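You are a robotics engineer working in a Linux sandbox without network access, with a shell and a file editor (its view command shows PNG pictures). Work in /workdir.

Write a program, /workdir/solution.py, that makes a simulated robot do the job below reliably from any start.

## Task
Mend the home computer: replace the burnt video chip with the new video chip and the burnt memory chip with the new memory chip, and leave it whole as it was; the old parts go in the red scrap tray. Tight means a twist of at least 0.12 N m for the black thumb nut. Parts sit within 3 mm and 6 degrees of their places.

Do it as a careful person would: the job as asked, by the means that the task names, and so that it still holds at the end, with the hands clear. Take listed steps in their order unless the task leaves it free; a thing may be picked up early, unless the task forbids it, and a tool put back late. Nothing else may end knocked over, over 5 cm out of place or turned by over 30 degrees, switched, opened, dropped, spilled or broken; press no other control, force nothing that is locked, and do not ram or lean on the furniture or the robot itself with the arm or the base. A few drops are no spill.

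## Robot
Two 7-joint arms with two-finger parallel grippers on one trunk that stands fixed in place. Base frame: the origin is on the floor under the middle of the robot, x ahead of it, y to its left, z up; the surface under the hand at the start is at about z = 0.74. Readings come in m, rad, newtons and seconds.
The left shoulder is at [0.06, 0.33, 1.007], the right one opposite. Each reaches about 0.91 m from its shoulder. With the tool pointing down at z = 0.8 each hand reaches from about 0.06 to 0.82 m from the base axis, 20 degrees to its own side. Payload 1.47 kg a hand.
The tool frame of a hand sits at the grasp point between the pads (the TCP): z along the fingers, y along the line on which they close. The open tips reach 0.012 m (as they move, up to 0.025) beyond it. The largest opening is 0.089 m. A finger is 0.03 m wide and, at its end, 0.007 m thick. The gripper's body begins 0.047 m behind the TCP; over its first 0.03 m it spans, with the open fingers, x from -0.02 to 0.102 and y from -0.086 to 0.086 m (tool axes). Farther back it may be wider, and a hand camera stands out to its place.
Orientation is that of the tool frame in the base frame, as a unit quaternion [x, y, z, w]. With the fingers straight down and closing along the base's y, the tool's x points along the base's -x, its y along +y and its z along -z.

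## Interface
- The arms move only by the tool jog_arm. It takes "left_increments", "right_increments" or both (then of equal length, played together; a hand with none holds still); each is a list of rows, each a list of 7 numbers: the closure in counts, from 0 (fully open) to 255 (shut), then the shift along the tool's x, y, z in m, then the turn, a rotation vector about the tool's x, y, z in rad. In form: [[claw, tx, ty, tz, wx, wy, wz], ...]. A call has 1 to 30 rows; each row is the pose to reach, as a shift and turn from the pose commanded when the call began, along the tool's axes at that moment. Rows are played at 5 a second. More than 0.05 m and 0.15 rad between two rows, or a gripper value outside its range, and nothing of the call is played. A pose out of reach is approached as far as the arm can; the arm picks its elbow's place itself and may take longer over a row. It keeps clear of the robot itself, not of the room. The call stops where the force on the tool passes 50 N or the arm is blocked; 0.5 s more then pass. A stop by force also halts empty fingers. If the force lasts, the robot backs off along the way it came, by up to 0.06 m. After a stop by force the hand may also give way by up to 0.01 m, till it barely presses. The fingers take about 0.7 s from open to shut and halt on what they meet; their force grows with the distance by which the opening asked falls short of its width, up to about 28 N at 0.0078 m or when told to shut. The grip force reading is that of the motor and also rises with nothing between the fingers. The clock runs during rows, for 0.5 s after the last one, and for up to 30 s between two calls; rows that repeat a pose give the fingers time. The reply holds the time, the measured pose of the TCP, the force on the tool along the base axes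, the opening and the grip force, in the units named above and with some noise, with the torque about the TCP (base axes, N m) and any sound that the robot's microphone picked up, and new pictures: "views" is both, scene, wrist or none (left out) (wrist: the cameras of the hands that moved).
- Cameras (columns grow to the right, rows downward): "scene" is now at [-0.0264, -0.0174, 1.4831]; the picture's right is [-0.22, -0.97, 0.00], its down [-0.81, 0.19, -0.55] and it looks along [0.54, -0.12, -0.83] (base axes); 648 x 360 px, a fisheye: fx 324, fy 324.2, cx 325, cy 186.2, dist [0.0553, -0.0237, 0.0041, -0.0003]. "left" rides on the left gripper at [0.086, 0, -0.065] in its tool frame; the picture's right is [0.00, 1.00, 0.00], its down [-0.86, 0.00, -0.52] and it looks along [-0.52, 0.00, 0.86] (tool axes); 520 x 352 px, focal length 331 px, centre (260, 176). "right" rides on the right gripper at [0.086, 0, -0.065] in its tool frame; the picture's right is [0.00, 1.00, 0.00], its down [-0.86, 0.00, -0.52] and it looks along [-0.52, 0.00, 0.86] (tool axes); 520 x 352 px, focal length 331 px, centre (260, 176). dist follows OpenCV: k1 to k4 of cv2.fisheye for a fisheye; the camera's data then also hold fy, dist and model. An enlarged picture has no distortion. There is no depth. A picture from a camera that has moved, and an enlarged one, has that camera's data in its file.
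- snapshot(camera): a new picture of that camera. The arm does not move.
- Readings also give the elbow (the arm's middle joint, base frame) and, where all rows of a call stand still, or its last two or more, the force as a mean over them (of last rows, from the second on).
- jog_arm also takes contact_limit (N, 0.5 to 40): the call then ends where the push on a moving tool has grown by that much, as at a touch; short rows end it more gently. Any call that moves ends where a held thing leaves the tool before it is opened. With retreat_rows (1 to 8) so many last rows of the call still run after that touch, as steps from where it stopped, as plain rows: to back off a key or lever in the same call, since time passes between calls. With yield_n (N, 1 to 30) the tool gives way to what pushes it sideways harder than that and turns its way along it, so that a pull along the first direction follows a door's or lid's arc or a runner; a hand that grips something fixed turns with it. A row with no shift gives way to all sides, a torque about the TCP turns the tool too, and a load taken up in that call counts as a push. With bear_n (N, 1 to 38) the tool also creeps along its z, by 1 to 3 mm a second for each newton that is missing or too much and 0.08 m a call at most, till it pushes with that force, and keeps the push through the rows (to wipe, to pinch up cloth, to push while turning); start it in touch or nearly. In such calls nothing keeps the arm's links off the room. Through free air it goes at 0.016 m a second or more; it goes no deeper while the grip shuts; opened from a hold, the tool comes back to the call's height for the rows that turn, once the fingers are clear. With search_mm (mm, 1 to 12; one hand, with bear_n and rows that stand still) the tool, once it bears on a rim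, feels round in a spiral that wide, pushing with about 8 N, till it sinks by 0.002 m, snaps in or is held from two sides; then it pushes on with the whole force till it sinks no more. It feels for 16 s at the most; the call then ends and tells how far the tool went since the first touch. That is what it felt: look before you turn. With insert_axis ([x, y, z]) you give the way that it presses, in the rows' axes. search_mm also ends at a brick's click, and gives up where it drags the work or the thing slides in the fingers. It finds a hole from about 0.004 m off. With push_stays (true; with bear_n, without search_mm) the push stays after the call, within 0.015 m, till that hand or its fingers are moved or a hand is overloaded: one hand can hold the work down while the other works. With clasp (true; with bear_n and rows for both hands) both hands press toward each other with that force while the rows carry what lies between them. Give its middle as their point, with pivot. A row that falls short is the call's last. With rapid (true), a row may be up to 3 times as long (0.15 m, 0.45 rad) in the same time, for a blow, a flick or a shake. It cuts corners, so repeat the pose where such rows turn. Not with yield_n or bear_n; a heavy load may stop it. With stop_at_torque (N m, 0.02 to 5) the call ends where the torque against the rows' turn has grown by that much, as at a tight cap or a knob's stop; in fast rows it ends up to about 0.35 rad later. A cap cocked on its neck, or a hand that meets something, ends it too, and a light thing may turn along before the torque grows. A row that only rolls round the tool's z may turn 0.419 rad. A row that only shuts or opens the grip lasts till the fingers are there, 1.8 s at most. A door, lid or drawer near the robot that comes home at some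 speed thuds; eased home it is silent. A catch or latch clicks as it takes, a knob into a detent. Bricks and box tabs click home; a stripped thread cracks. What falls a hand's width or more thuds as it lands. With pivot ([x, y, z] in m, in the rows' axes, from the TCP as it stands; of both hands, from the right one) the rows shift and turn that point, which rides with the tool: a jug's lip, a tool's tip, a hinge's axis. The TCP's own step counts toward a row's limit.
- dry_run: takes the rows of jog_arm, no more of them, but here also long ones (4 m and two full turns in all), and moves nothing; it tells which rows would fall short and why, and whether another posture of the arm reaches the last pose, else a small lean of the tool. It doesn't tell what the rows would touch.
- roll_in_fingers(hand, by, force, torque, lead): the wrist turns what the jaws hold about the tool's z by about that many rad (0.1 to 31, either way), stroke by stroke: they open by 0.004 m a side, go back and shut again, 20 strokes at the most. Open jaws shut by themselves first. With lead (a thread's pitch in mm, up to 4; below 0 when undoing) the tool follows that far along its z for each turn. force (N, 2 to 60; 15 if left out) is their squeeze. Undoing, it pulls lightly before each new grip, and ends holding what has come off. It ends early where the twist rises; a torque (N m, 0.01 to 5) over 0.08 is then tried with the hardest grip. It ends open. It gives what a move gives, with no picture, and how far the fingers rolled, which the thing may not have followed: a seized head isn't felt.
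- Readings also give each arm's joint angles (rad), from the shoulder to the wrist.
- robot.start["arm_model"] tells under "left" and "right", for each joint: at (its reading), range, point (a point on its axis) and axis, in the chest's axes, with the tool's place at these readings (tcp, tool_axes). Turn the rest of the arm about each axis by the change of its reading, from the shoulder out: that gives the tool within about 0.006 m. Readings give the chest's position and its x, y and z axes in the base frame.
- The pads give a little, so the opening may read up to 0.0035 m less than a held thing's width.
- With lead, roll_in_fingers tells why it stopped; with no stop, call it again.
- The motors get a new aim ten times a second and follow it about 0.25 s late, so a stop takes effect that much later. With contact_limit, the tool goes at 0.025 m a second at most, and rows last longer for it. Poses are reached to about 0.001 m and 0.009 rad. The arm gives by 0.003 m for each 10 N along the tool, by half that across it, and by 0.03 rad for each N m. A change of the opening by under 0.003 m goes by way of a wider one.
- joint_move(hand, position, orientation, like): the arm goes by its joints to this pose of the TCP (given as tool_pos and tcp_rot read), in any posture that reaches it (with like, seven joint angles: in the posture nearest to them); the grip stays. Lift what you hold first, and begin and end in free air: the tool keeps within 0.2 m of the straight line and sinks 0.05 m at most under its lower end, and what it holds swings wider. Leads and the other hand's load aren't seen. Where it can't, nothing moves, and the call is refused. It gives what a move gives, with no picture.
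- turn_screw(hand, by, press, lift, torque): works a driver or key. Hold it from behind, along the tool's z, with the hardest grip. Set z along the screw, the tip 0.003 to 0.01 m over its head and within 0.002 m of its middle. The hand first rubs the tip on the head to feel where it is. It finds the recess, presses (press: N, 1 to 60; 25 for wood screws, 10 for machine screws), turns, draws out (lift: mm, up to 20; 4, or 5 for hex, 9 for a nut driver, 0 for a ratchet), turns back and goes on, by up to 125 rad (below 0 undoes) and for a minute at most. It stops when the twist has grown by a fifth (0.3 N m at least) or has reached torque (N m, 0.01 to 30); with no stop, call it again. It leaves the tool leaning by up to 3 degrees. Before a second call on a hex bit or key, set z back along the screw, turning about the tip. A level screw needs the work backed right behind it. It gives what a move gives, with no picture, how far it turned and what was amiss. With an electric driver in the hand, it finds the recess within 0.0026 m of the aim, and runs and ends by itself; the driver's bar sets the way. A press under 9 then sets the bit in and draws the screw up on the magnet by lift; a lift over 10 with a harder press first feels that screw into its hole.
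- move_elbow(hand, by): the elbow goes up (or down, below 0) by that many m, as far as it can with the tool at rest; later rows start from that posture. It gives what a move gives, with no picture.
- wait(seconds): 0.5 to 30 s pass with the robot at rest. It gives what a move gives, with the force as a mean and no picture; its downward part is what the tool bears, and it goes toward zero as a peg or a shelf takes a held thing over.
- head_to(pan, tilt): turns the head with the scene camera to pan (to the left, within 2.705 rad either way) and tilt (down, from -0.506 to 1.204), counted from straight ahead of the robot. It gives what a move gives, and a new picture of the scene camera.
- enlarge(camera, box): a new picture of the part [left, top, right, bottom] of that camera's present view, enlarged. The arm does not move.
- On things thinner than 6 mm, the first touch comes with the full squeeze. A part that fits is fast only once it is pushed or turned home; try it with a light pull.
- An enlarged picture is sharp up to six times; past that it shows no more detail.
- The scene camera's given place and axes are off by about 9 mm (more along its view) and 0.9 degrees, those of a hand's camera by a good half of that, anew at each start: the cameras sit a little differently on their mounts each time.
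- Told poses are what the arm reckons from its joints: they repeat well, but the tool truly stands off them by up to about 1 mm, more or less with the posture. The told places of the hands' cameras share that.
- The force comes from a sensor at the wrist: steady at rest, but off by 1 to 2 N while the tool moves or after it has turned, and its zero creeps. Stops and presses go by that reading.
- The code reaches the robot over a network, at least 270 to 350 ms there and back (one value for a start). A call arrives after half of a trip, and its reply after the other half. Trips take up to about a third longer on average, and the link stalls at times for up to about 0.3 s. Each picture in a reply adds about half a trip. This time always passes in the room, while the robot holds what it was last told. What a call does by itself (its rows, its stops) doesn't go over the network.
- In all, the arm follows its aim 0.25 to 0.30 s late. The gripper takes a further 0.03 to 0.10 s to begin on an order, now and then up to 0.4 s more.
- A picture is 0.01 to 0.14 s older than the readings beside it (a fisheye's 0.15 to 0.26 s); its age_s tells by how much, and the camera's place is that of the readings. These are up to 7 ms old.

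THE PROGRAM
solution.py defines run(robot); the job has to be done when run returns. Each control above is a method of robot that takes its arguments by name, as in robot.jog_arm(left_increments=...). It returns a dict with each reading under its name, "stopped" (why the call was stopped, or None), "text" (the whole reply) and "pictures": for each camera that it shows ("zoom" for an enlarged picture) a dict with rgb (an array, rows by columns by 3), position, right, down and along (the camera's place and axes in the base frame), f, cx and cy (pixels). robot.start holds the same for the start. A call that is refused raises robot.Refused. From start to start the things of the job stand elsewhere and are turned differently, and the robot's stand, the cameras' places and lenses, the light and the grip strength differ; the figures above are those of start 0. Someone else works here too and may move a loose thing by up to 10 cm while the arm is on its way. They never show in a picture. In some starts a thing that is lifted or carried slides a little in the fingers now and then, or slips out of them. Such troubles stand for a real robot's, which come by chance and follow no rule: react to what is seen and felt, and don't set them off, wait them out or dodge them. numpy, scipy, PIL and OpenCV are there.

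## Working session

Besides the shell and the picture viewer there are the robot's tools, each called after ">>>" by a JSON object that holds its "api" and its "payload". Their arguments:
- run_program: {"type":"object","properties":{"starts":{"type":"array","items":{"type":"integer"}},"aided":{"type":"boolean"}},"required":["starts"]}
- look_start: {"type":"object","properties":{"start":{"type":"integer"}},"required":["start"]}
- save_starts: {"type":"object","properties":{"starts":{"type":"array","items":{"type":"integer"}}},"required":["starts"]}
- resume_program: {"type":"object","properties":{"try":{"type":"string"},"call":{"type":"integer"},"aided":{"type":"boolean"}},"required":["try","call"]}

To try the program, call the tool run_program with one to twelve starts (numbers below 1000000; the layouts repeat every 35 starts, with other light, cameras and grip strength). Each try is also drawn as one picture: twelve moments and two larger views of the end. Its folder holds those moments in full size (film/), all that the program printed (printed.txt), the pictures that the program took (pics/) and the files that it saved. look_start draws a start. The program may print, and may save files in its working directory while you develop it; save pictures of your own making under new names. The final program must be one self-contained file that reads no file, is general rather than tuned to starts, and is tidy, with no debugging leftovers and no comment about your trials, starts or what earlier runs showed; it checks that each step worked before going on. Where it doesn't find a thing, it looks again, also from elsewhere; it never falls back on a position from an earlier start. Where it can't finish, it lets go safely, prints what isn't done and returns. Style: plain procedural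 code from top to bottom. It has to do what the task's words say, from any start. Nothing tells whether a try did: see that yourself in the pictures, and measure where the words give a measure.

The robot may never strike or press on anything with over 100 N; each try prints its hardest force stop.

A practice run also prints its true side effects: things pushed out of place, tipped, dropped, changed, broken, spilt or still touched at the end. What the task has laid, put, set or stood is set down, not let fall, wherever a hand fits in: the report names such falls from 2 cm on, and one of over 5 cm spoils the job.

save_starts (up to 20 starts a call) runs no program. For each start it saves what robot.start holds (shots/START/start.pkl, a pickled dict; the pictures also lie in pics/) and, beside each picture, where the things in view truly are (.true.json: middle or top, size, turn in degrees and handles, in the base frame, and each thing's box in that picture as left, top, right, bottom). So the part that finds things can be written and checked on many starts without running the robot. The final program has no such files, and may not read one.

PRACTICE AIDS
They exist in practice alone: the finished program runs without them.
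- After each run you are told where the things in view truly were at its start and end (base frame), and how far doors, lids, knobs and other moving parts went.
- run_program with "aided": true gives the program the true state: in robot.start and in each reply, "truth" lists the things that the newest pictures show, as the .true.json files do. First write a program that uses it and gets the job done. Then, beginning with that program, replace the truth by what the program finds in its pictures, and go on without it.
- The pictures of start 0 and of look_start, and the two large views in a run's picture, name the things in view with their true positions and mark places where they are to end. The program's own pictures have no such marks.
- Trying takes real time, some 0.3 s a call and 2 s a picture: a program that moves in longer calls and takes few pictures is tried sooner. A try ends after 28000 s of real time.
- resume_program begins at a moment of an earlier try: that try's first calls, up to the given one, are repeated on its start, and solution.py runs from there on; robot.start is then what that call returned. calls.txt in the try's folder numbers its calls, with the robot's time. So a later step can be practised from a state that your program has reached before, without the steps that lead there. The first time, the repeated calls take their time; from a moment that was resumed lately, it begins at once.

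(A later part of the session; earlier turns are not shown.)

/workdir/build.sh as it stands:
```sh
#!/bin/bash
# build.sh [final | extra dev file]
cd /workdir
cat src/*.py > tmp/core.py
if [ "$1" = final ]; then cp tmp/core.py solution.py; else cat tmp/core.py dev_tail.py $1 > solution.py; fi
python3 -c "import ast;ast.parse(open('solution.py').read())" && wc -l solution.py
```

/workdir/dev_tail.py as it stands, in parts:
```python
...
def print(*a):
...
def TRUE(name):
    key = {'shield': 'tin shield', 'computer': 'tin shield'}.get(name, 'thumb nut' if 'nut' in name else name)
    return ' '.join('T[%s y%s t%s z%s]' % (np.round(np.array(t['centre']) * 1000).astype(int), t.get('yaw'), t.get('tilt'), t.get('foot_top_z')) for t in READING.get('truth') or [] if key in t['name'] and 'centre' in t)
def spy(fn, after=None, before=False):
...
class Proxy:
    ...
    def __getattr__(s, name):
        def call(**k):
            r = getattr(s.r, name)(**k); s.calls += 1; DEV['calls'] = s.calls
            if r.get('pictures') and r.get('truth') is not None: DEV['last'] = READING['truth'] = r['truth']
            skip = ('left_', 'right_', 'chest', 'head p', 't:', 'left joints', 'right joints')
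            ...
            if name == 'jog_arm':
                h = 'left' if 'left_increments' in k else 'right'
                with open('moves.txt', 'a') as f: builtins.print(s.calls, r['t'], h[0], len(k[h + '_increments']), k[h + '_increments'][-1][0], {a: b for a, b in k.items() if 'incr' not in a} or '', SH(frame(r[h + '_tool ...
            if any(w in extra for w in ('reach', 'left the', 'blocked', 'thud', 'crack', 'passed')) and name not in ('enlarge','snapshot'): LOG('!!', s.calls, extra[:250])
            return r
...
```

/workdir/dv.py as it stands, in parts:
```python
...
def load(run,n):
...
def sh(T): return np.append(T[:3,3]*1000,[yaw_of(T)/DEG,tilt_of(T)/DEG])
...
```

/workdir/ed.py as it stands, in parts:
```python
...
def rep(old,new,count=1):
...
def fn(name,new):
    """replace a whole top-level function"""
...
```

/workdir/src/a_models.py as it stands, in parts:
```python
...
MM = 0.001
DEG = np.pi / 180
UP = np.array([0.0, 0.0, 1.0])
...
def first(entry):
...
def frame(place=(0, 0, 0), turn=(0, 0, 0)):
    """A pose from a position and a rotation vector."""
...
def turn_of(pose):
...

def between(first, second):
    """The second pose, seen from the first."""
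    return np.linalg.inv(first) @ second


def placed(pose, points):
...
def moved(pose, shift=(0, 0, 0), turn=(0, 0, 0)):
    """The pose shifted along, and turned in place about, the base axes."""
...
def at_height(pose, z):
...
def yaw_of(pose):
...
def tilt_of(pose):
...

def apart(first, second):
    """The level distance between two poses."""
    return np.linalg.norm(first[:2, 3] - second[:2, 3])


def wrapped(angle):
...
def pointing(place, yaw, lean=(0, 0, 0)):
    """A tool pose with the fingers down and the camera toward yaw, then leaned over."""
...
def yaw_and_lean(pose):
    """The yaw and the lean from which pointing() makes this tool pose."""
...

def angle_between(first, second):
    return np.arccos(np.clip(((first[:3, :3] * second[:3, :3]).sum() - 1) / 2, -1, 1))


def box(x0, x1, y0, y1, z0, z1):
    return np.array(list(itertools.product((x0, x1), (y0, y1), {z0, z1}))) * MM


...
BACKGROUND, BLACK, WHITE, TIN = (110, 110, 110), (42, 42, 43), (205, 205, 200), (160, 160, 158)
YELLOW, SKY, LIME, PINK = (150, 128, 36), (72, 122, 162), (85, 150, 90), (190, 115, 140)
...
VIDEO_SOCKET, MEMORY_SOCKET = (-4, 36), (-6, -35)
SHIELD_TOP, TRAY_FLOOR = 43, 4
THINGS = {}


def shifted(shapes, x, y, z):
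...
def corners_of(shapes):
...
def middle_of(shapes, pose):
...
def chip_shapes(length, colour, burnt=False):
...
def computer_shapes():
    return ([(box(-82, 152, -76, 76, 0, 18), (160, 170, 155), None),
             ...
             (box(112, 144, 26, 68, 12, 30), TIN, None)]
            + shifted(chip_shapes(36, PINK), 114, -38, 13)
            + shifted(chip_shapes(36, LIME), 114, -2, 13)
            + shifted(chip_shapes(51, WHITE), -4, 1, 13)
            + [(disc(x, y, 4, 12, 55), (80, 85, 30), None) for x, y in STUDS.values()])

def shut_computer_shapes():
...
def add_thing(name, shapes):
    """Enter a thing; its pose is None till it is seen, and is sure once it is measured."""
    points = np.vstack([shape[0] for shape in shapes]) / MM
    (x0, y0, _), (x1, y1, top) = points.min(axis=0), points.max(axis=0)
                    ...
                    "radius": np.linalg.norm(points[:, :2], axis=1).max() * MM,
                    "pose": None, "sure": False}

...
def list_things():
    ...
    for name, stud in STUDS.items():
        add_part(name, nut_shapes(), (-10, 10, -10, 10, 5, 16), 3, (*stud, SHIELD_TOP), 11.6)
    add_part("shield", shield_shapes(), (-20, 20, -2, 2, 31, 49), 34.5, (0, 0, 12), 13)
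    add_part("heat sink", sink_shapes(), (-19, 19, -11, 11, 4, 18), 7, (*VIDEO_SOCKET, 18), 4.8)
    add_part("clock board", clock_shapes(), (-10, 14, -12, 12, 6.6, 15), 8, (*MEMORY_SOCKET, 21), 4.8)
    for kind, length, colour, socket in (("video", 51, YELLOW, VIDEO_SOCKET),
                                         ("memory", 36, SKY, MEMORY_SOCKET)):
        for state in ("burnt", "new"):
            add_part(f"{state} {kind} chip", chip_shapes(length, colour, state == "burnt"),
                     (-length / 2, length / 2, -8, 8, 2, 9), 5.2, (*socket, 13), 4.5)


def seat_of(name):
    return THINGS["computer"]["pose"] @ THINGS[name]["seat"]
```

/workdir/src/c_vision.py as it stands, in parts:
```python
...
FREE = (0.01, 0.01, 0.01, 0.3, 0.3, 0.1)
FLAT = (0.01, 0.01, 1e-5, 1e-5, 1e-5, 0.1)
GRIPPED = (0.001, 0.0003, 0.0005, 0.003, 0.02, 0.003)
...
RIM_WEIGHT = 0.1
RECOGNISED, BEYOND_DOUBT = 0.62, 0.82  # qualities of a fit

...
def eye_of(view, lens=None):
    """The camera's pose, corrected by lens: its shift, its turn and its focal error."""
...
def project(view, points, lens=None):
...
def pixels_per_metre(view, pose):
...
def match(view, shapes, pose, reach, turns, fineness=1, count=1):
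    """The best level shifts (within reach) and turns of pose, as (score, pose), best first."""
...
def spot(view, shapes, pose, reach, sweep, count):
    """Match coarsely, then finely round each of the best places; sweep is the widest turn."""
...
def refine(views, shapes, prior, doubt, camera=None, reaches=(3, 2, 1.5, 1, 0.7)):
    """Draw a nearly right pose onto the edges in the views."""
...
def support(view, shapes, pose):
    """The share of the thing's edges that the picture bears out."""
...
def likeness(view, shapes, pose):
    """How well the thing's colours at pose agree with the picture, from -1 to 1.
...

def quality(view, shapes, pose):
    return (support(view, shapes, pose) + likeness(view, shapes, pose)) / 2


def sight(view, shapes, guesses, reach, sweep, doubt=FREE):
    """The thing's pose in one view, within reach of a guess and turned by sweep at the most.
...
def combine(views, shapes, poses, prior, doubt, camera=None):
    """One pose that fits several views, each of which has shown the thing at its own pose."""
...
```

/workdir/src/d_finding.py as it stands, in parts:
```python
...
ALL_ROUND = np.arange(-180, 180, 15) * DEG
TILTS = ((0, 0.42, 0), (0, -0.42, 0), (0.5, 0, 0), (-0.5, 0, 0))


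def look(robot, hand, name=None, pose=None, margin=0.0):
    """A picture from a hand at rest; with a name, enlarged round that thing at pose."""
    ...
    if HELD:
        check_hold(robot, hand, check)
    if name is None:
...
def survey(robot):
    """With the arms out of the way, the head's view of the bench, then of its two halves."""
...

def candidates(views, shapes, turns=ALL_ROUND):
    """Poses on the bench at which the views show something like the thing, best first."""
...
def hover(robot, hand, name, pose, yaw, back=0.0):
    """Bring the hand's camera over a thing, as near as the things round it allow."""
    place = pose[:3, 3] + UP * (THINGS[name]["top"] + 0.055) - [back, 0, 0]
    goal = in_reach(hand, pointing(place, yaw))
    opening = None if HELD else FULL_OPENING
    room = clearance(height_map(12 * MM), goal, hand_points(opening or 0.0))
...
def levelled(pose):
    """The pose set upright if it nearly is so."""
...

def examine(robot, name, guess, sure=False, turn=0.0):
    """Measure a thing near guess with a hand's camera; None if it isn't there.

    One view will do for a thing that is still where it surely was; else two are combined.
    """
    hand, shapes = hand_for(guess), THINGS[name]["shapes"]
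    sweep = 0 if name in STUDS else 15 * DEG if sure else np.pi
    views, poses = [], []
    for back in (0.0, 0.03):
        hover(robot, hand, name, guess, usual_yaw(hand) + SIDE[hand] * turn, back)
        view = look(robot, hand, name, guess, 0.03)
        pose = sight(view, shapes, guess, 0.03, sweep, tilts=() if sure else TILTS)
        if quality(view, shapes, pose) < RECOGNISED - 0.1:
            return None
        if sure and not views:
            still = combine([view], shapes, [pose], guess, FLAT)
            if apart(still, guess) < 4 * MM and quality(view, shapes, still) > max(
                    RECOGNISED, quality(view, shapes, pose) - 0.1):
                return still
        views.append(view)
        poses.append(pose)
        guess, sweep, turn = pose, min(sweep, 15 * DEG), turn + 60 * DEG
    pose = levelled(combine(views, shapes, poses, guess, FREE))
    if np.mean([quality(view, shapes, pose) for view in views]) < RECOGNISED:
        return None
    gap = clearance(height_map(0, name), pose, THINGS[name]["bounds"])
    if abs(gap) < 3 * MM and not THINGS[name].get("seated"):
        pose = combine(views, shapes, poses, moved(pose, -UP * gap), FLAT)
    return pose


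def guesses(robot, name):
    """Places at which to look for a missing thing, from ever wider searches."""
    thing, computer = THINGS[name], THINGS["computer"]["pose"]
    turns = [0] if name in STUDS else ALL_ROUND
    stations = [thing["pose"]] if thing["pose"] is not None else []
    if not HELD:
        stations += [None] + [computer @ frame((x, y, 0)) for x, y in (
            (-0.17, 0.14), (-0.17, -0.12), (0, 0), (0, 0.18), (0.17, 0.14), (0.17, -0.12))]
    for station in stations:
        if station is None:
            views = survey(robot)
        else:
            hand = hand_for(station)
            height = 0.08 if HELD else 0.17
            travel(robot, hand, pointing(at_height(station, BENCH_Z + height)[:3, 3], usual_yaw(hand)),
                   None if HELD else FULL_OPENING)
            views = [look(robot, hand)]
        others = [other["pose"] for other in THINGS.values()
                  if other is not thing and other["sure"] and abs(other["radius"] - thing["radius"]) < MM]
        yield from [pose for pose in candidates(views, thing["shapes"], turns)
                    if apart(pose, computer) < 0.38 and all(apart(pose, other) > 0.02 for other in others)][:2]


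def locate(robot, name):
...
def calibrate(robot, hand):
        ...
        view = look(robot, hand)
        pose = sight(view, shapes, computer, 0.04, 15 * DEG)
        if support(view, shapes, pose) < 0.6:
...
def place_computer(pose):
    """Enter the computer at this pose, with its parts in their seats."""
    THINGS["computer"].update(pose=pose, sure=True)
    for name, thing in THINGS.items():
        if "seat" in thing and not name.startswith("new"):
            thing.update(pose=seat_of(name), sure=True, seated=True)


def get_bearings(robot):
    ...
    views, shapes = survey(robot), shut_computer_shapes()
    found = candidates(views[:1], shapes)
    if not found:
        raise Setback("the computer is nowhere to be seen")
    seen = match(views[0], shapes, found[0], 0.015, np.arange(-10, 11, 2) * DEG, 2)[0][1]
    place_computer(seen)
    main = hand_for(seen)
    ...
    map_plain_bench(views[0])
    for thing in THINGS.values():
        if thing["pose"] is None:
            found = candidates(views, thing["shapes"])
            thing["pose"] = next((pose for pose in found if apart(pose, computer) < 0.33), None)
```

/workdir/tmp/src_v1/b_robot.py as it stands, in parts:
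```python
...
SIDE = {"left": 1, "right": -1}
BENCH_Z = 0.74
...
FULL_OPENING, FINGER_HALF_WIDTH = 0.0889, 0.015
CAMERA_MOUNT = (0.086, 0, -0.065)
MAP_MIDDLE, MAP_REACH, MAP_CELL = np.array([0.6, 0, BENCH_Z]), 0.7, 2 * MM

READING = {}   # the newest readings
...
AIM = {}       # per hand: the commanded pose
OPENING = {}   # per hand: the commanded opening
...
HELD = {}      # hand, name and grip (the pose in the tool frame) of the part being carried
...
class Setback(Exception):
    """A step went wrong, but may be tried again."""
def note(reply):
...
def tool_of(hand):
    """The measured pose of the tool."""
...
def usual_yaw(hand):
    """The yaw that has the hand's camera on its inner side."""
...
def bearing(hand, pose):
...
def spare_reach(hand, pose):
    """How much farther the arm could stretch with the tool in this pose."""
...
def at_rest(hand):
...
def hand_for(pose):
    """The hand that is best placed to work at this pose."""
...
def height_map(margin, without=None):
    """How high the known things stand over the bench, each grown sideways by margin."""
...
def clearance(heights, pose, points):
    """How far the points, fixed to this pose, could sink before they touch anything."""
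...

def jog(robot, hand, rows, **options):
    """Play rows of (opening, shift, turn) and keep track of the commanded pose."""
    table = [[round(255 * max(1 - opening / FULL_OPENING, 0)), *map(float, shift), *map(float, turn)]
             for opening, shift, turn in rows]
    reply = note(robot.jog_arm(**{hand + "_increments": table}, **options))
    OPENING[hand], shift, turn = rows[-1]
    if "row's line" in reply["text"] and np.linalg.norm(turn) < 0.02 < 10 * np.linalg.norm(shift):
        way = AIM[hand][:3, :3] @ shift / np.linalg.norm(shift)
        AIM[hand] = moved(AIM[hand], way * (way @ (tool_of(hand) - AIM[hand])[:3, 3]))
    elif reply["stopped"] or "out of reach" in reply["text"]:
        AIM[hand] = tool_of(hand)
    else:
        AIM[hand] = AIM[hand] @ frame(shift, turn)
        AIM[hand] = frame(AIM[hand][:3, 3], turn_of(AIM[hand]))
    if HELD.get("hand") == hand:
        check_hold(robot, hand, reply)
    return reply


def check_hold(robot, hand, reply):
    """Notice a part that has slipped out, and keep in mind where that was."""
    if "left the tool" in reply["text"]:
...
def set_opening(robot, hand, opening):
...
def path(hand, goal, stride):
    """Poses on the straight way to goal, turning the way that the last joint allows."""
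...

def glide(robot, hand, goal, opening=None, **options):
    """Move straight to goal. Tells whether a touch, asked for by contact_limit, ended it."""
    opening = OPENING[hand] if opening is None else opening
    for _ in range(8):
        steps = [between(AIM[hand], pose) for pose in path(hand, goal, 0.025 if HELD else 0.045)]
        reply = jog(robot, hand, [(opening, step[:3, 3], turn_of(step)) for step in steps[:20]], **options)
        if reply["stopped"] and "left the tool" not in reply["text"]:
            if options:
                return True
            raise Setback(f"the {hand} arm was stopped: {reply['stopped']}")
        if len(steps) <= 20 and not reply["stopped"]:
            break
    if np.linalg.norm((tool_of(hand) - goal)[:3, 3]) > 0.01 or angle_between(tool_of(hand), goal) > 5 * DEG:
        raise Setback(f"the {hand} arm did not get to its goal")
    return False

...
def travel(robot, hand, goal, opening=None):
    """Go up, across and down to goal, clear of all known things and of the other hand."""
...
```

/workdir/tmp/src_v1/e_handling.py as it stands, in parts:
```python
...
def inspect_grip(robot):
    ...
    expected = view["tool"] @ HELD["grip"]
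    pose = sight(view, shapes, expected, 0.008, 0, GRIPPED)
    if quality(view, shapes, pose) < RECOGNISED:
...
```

```bash
cd /workdir && python3 - <<'E'
from ed import *
fn('quality','''
def quality(view, shapes, pose):
    """How surely the picture shows the thing at pose, from 0 to 1."""
    return np.cbrt(support(view, shapes, pose) ** 2 * max(likeness(view, shapes, pose), 0))
''')
rep("0.62, 0.82","0.63, 0.83")
rep('''TILTS = ((0, 0.42, 0), (0, -0.42, 0), (0.5, 0, 0), (-0.5, 0, 0))
''','')
fn('strain','''
def in_work_space(points):
    """Whether the points stay in front of the instruction sheet, which leans behind the computer."""
    offsets = np.atleast_2d(points) - THINGS["computer"]["pose"][:3, 3]
    return (offsets[:, 0] - 0.7 * offsets[:, 2] < WORK_DEPTH).all()


def strain(hand, pose):
    """How awkward a pose is for the arm; infinite where it should not go."""
    yaw, lean = yaw_and_lean(pose)
    wrist = abs(wrapped(yaw - bearing(hand, pose) + 0.3 * SIDE[hand]))
    if wrist > 2.65 or spare_reach(hand, pose) < 0 or not in_work_space(placed(pose, PALM)):
        return np.inf
    return np.linalg.norm(lean) + 0.05 * wrist ** 2 + 0.1 * at_rest(hand)
''')
rep('''CAMERA_MOUNT = (0.086, 0, -0.065)
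''','''CAMERA_MOUNT, PALM = (0.086, 0, -0.065), box(-25, 115, -65, 65, -47, -47)
WORK_DEPTH, WORK_RADIUS = 0.26, 0.36
''')
fn('jog','''
def jog(robot, hand, rows, **options):
    """Play rows of (opening, shift, turn) and keep track of the commanded pose."""
    before = tool_of(hand)
    table = [[round(255 * max(1 - opening / FULL_OPENING, 0)), *map(float, shift), *map(float, turn)]
             for opening, shift, turn in rows]
    reply = note(robot.jog_arm(**{hand + "_increments": table}, **options))
    OPENING[hand], shift, turn = rows[-1]
    straight = np.linalg.norm(turn) < DEG and np.linalg.norm(shift) > 2 * MM
    if straight and "row's line" in reply["text"]:
        way = AIM[hand][:3, :3] @ shift / np.linalg.norm(shift)
        AIM[hand] = moved(AIM[hand], way * (way @ (tool_of(hand) - AIM[hand])[:3, 3]))
    elif reply["stopped"] or "out of reach" in reply["text"]:
        AIM[hand] = tool_of(hand)
    else:
        AIM[hand] = AIM[hand] @ frame(shift, turn)
        AIM[hand] = frame(AIM[hand][:3, 3], turn_of(AIM[hand]))
    if HELD.get("hand") == hand:
        check_hold(robot, reply, before)
    return reply
''')
fn('check_hold','''
def check_hold(robot, reply, before):
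    """Notice a part that has slipped out since the tool was at before, and keep in mind where."""
    hand, name = HELD["hand"], HELD["name"]
    if "left the tool" in reply["text"]:
        note(robot.wait(seconds=1.0))
    if READING[hand + "_opening"] < 1.5 * MM:
        last = moved(before, (tool_of(hand) - before)[:3, 3] / 2) @ HELD["grip"]
        fall = clearance(height_map(0), last, np.zeros((1, 3)))
        THINGS[name].update(pose=frame(last[:3, 3] - UP * fall, UP * yaw_of(last)), sure=False, seated=False)
        HELD.clear()
        set_opening(robot, hand, 5 * MM)
        raise Setback(f"the {name} slipped out of the fingers")
''')
rep('''        check_hold(robot, hand, check)''','''        check_hold(robot, check, tool_of(hand))''')
fn('glide','''
def glide(robot, hand, goal, opening=None, **options):
    """Move straight to goal. Tells whether a touch, asked for by contact_limit, ended it."""
    opening = OPENING[hand] if opening is None else opening
    for _ in range(5):
        steps = [between(AIM[hand], pose) for pose in path(hand, goal, 0.025 if HELD else 0.045)]
        reply = jog(robot, hand, [(opening, step[:3, 3], turn_of(step)) for step in steps[:20]], **options)
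        if reply["stopped"] and "left the tool" not in reply["text"]:
            if options:
                return True
            raise Setback(f"the {hand} arm was stopped: {reply['stopped']}")
        if len(steps) <= 20 and not reply["stopped"] and close_to(tool_of(hand), goal, 0.01, 5 * DEG):
            return False
    raise Setback(f"the {hand} arm did not get to its goal")
''')
rep('''def box(x0''','''def close_to(pose, other, distance, angle):
    return np.linalg.norm((pose - other)[:3, 3]) < distance and angle_between(pose, other) < angle


def box(x0''')
rep('''def between(first, second):
    """The second pose, seen from the first."""
    return np.linalg.inv(first) @ second''','''def between(pose, other):
    """The other pose, seen from pose."""
    return np.linalg.inv(pose) @ other''')
rep('''def apart(first, second):
    """The level distance between two poses."""
    return np.linalg.norm(first[:2, 3] - second[:2, 3])''','''def apart(pose, other):
    """The level distance between two poses."""
    return np.linalg.norm(pose[:2, 3] - other[:2, 3])''')
rep('''def angle_between(first, second):
    return np.arccos(np.clip(((first[:3, :3] * second[:3, :3])''','''def angle_between(pose, other):
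    return np.arccos(np.clip(((pose[:3, :3] * other[:3, :3])''')
fn('candidates','''
def stances(name, pose):
    """The pose, then the other ways in which the thing may lie at that place."""
    shapes = THINGS[name]["shapes"]
    corners, poses = corners_of(shapes), [pose]
    for tilt in THINGS[name]["tilts"]:
        other = frame(middle_of(shapes, pose), np.array(tilt) * DEG) @ frame(-middle_of(shapes, frame()))
        if abs(other[2, :3] - pose[2, :3]).max() > 0.1:
            sag = placed(pose, corners)[:, 2].min() - placed(other, corners)[:, 2].min()
            poses.append(moved(other, UP * sag))
    return poses


def aimed_at(view):
    """The place on the bench that the view is centred on."""
    eye = eye_of(view)
    ray = eye[:3, :3] @ np.append((np.array(view["clear"].shape[::-1]) / 2 - view["centre"]) / view["f"], 1)
    return frame(eye[:3, 3] + ray * (BENCH_Z - eye[2, 3]) / ray[2])


def taken_by_another(name, pose):
    """Whether a different part is known to lie at that place."""
    return any(other != name and "seat" in thing and thing["sure"] and thing["radius"] < 0.06
               and apart(thing["pose"], pose) < 0.012 for other, thing in THINGS.items())


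def candidates(views, name, tumbled):
    """Poses round the computer at which the views show something like the thing, best first."""
    shapes, found, poses = THINGS[name]["shapes"], [], []
    for view in views:
        middle = aimed_at(view)
        reach = min(0.6 * view["clear"].shape[1] / pixels_per_metre(view, middle), 0.42)
        for stance in stances(name, middle) if tumbled else [middle]:
            found += spot(view, shapes, stance, reach, np.pi, 5)
    for score, pose in sorted(found, key=first, reverse=True):
        if (score > 0.4 and apart(pose, THINGS["computer"]["pose"]) < WORK_RADIUS and in_work_space(pose[:3, 3])
                and not taken_by_another(name, pose) and all(apart(pose, other) > 0.025 for other in poses)):
            poses.append(pose)
    return poses
''')
rep('''    place = pose[:3, 3] + UP * (THINGS[name]["top"] + 0.055) - [back, 0, 0]
''','''    place = pose[:3, 3] + UP * (THINGS[name]["top"] + 0.055)
    place[0] = min(place[0], THINGS["computer"]["pose"][0, 3] + WORK_DEPTH - 0.05) - back
''')
fn('examine','''
def examine(robot, name, guess, sure=False, turn=0.0):
    """Measure a thing near guess with a hand's camera; None if it isn't there.

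    One view will do for a thing that is still where it surely was; else two are combined.
    """
    hand, shapes = hand_for(guess), THINGS[name]["shapes"]
    views, poses = [], []
    for back in (0.0, 0.03):
        hover(robot, hand, name, guess, usual_yaw(hand) + SIDE[hand] * turn, back)
        view = look(robot, hand, name, guess, 0.03)
        if views:
            pose = sight(view, shapes, [guess], 0.02, 15 * DEG)
        else:
            pose = sight(view, shapes, stances(name, guess), 0.03, np.pi)
        score = quality(view, shapes, pose)
        if sure and not views:
            still = refine([view], shapes, guess, FLAT)
            if quality(view, shapes, still) > max(RECOGNISED, score - 0.05):
                return still
        if score < RECOGNISED - 0.1:
            return None
        views.append(view)
        poses.append(pose)
        guess, turn = pose, turn + 60 * DEG
    pose = levelled(combine(views, shapes, poses, guess, FREE))
    alike = [np.mean([likeness(view, kind, pose) for view in views]) for kind in (shapes, *THINGS[name]["rivals"])]
    if np.mean([quality(view, shapes, pose) for view in views]) < RECOGNISED or np.argmax(alike) > 0:
        return None
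    gap = clearance(height_map(0, name), pose, corners_of(shapes))
    if abs(gap) < 3 * MM and tilt_of(pose) < DEG and not THINGS[name].get("seated"):
        pose = combine(views, shapes, poses, moved(pose, -UP * gap), FLAT)
    return pose
''')
fn('guesses','''
def guesses(robot, name):
    """Places at which to look for a missing thing, from ever wider searches."""
    thing, computer = THINGS[name], THINGS["computer"]["pose"]
    stations = [thing["pose"]] if thing["pose"] is not None else []
    if not HELD:
        stations += [None] + [computer @ frame((x, y, 0)) for x, y in (
            (-0.17, 0.14), (-0.17, -0.12), (0, 0), (0, 0.18), (0.17, 0.14), (0.17, -0.12))]
    tried = []
    for station in stations:
        if station is None:
            views = survey(robot)[1:]
        else:
            hand = hand_for(station)
            height = 0.08 if HELD else 0.17
            travel(robot, hand, pointing(at_height(station, BENCH_Z + height)[:3, 3], usual_yaw(hand)),
                   None if HELD else FULL_OPENING)
            views = [look(robot, hand)]
        fresh = [pose for pose in candidates(views, name, True)
                 if sum(apart(pose, old) < 0.02 for old in tried) < 2][:2]
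        tried += fresh
        yield from fresh
''')
rep('''    found = candidates(views[:1], shapes)
    if not found:
        raise Setback("the computer is nowhere to be seen")
    seen = match(views[0], shapes, found[0], 0.015, np.arange(-10, 11, 2) * DEG, 2)[0][1]
''','''    score, seen = spot(views[0], shapes, aimed_at(views[0]), 0.4, np.pi, 1)[0]
    if score < 0.3:
        raise Setback("the computer is nowhere to be seen")
''')
rep('''    for thing in THINGS.values():
        if thing["pose"] is None:
            found = candidates(views, thing["shapes"])
            thing["pose"] = next((pose for pose in found if apart(pose, computer) < 0.33), None)
''','''    for name, thing in THINGS.items():
        if thing["pose"] is None:
            thing["pose"] = next(iter(candidates(views[1:], name, False)), None)
''')
rep("pose = sight(view, shapes, computer, 0.04, 15 * DEG)","pose = sight(view, shapes, [computer], 0.04, 15 * DEG)")
rep("pose = sight(view, shapes, expected, 0.008, 0, GRIPPED)","pose = sight(view, shapes, [expected], 0.008, 0, GRIPPED)")
rep('''                    "pose": None, "sure": False}''','''                    "tilts": (), "rivals": (), "pose": None, "sure": False}''')
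rep('''    points = np.vstack([shape[0] for shape in shapes]) / MM''','''    points = corners_of(shapes) / MM''')
rep('''3, (*stud, SHIELD_TOP), 11.6)
''','''3, (*stud, SHIELD_TOP), 11.6)
        THINGS[name]["tilts"] = [(angle, 0, 0) for angle in (0, 180, 90, 54)]
''')
rep('''(*MEMORY_SOCKET, 21), 4.8)
''','''(*MEMORY_SOCKET, 21), 4.8)
    THINGS["shield"]["tilts"] = [(0, 0, 0), (15, 0, 0), (-15, 0, 0), (0, 15, 0), (0, -15, 0)]
    THINGS["heat sink"]["tilts"] = TUMBLES + [(0, 90, 0)]
    THINGS["clock board"]["tilts"] = TUMBLES
''')
rep('''5.2, (*socket, 13), 4.5)
''','''5.2, (*socket, 13), 4.5)
            rivals = [chip_shapes(length, other) for other in (WHITE, LIME, PINK)]
            rivals.append(chip_shapes(length, colour, state != "burnt"))
            THINGS[f"{state} {kind} chip"].update(tilts=TUMBLES, rivals=rivals)
''')
rep('''THINGS = {}
''','''TUMBLES = [(0, 0, 0), (0, 24, 0), (0, -24, 0)] + [(angle, 0, 0) for angle in (29, -29, 180, 90, -90)]
THINGS = {}
''')
rep("'j7', r[h + '_joint angles'][6]","'j', ' '.join('%.1f'%x for x in r[h + '_joint angles'])")
E
cat > tmp/q.py <<'E'
exec(open('dv.py').read())
for r in ('012_start12','012_start17','012_start6','011_start19','011_start0','012_start24'):
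    list_things(); vs=[load(r,n) for n in (2,3,4)]; t=time.time()
    for th in THINGS.values(): th.update(pose=None,sure=False)
    sc,seen=spot(vs[0],shut_computer_shapes(),aimed_at(vs[0]),0.4,np.pi,1)[0]; print(r,sc,sh(seen),time.time()-t); place_computer(seen)
    T={x['name']:x for v in vs for x in v['d']['truth']}
    for n in ('scrap tray','chip pad','new video chip','new memory chip'):
        t=time.time(); c=candidates(vs[1:],n,False); print('  ',n,sh(c[0]),len(c),[T[k].get('centre') for k in T if n in k],round(time.time()-t,1))
E
python3 tmp/q.py
```

```text
012_start12 0.7595281 [669.27  53.62 740.   -90.     0.  ] 2.5095956325531006
   scrap tray [839.82 -49.35 740.   -90.     0.  ] 6 [] 4.8
   chip pad [844.97  89.66 740.   -92.5    0.  ] 6 [] 3.3
   new video chip [ 765.82 -105.35  740.    -87.5     0.  ] 1 [[0.767, -0.093, 0.745]] 2.4
   new memory chip [768.12 183.15 740.   -92.5    0.  ] 3 [[0.764, 0.199, 0.745]] 3.4
012_start17 0.73570967 [569.51 -31.15 740.   -90.     0.  ] 2.373121738433838
   scrap tray [ 746.68 -131.6   740.    -90.      0.  ] 6 [] 4.8
   chip pad [747.68   9.4  740.   -90.     0.  ] 9 [] 3.4
   new video chip [570.44 102.41 740.    10.     0.  ] 1 [[0.57, 0.102, 0.745]] 2.5
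   new memory chip [448.4  -24.45 740.     2.5    0.  ] 4 [[0.445, -0.024, 0.745]] 3.5
012_start6 0.7274161 [565.76 -85.77 740.   -90.     0.  ] 2.5338191986083984
   scrap tray [ 702.1 -230.3  740.   -85.     0. ] 5 [] 5.0
   chip pad [728.51 -52.15 740.   -75.     0.  ] 8 [] 3.4
   new video chip [798.1 -74.3 740.  -82.5   0. ] 1 [[0.797, -0.069, 0.745]] 2.4
   new memory chip [706.43 -10.68 740.   132.5    0.  ] 4 [[0.699, -0.008, 0.752]] 3.5
011_start19 0.7128452 [607.02 -83.24 740.   -90.     0.  ] 2.330437660217285
   scrap tray [ 774.25 -183.13  740.    -90.      0.  ] 7 [] 4.9
   chip pad [782.25 -45.13 740.   -90.     0.  ] 8 [] 3.3
   new video chip [841.25  -8.13 740.    95.     0.  ] 1 [[0.859, -0.006, 0.745]] 2.5
   new memory chip [679.01  40.85 740.     0.     0.  ] 3 [[0.69, 0.045, 0.745]] 3.5
011_start0 0.7336427 [666.59  11.48 740.   -90.     0.  ] 2.412139654159546
   scrap tray [ 819.39 -107.04  740.    175.      0.  ] 5 [] 4.7
   chip pad [ 851.89   49.04  740.   -112.5     0.  ] 9 [] 3.2
   new video chip [ 530.89  -14.96  740.   -167.5     0.  ] 1 [[0.53, -0.008, 0.745]] 2.3
   new memory chip [ 676.41 -105.4   740.    -92.5     0.  ] 4 [[0.854, 0.099, 0.75]] 3.4
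012_start24 0.7455389 [553.45 -28.1  740.   -90.     0.  ] 2.3586106300354004
   scrap tray [ 722.05 -131.42  740.    -92.5     0.  ] 6 [] 4.7
   chip pad [730.05   7.58 740.   -90.     0.  ] 9 [] 3.2
   new video chip [410.05  10.58 740.   -45.     0.  ] 1 [[0.42, 0.005, 0.745]] 2.4
   new memory chip [422.51 -77.99 740.    32.5    0.  ] 3 [[0.434, -0.084, 0.745]] 3.4
```

```bash
cd /workdir && python3 - <<'E'
from ed import *
fn('taken_by_another','''
def explained(view, name, pose):
    """Whether what the view shows at pose is known to be a different part."""
    others = [middle_of(thing["shapes"], thing["pose"]) for other, thing in THINGS.items()
              if other not in (name, "shield") and "seat" in thing and thing["sure"]]
    others += [placed(THINGS["computer"]["pose"], np.array([x, y, 18]) * MM) for x, y, _, _ in SOUND_CHIPS]
    gaps = project(view, np.array(others)) - project(view, middle_of(THINGS[name]["shapes"], pose))
    return np.linalg.norm(gaps, axis=1).min() < 0.011 * pixels_per_metre(view, pose)
''')
fn('candidates','''
def candidates(views, name, tumbled):
    """Poses round the computer at which the views show something like the thing, best first."""
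    shapes, found, poses = THINGS[name]["shapes"], [], []
    for view in views:
        middle = aimed_at(view)
        reach = min(0.6 * view["clear"].shape[1] / pixels_per_metre(view, middle), 0.42)
        for stance in stances(name, middle) if tumbled else [middle]:
            found += [(score, pose) for score, pose in spot(view, shapes, stance, reach, np.pi, 6)
                      if score > 0.4 and not explained(view, name, pose)]
    for _, pose in sorted(found, key=first, reverse=True):
        if (apart(pose, THINGS["computer"]["pose"]) < WORK_RADIUS and in_work_space(pose[:3, 3])
                and all(apart(pose, other) > 0.025 for other in poses)):
            poses.append(pose)
    return poses
''')
rep('''            + shifted(chip_shapes(36, PINK), 114, -38, 13)
            + shifted(chip_shapes(36, LIME), 114, -2, 13)
            + shifted(chip_shapes(51, WHITE), -4, 1, 13)
''','''            + [shape for x, y, length, colour in SOUND_CHIPS
               for shape in shifted(chip_shapes(length, colour), x, y, 13)]
''')
rep('''SHIELD_TOP, TRAY_FLOOR''','''SOUND_CHIPS = ((114, -38, 36, PINK), (114, -2, 36, LIME), (-4, 1, 51, WHITE))  # x, y, length, label
SHIELD_TOP, TRAY_FLOOR''')
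rep("if key in t['name'] and 'centre' in t)","if key in t['name'] and 'centre' in t and 'goal' not in t['name'])")
E
sed -i 's/SOUND_CHIPS/OTHER_CHIPS/g' src/*.py; python3 tmp/q.py | grep -A4 start0; ./build.sh
```

```text
011_start0 0.7336427 [666.59  11.48 740.   -90.     0.  ] 2.3925974369049072
   scrap tray [ 819.39 -107.04  740.    175.      0.  ] 6 [] 5.3
   chip pad [ 851.89   49.04  740.   -112.5     0.  ] 10 [] 3.6
   new video chip [ 530.89  -14.96  740.   -167.5     0.  ] 1 [[0.53, -0.008, 0.745]] 2.7
   new memory chip [ 862.81   97.82  740.   -112.5     0.  ] 3 [[0.854, 0.099, 0.75]] 3.7
1551 solution.py
```

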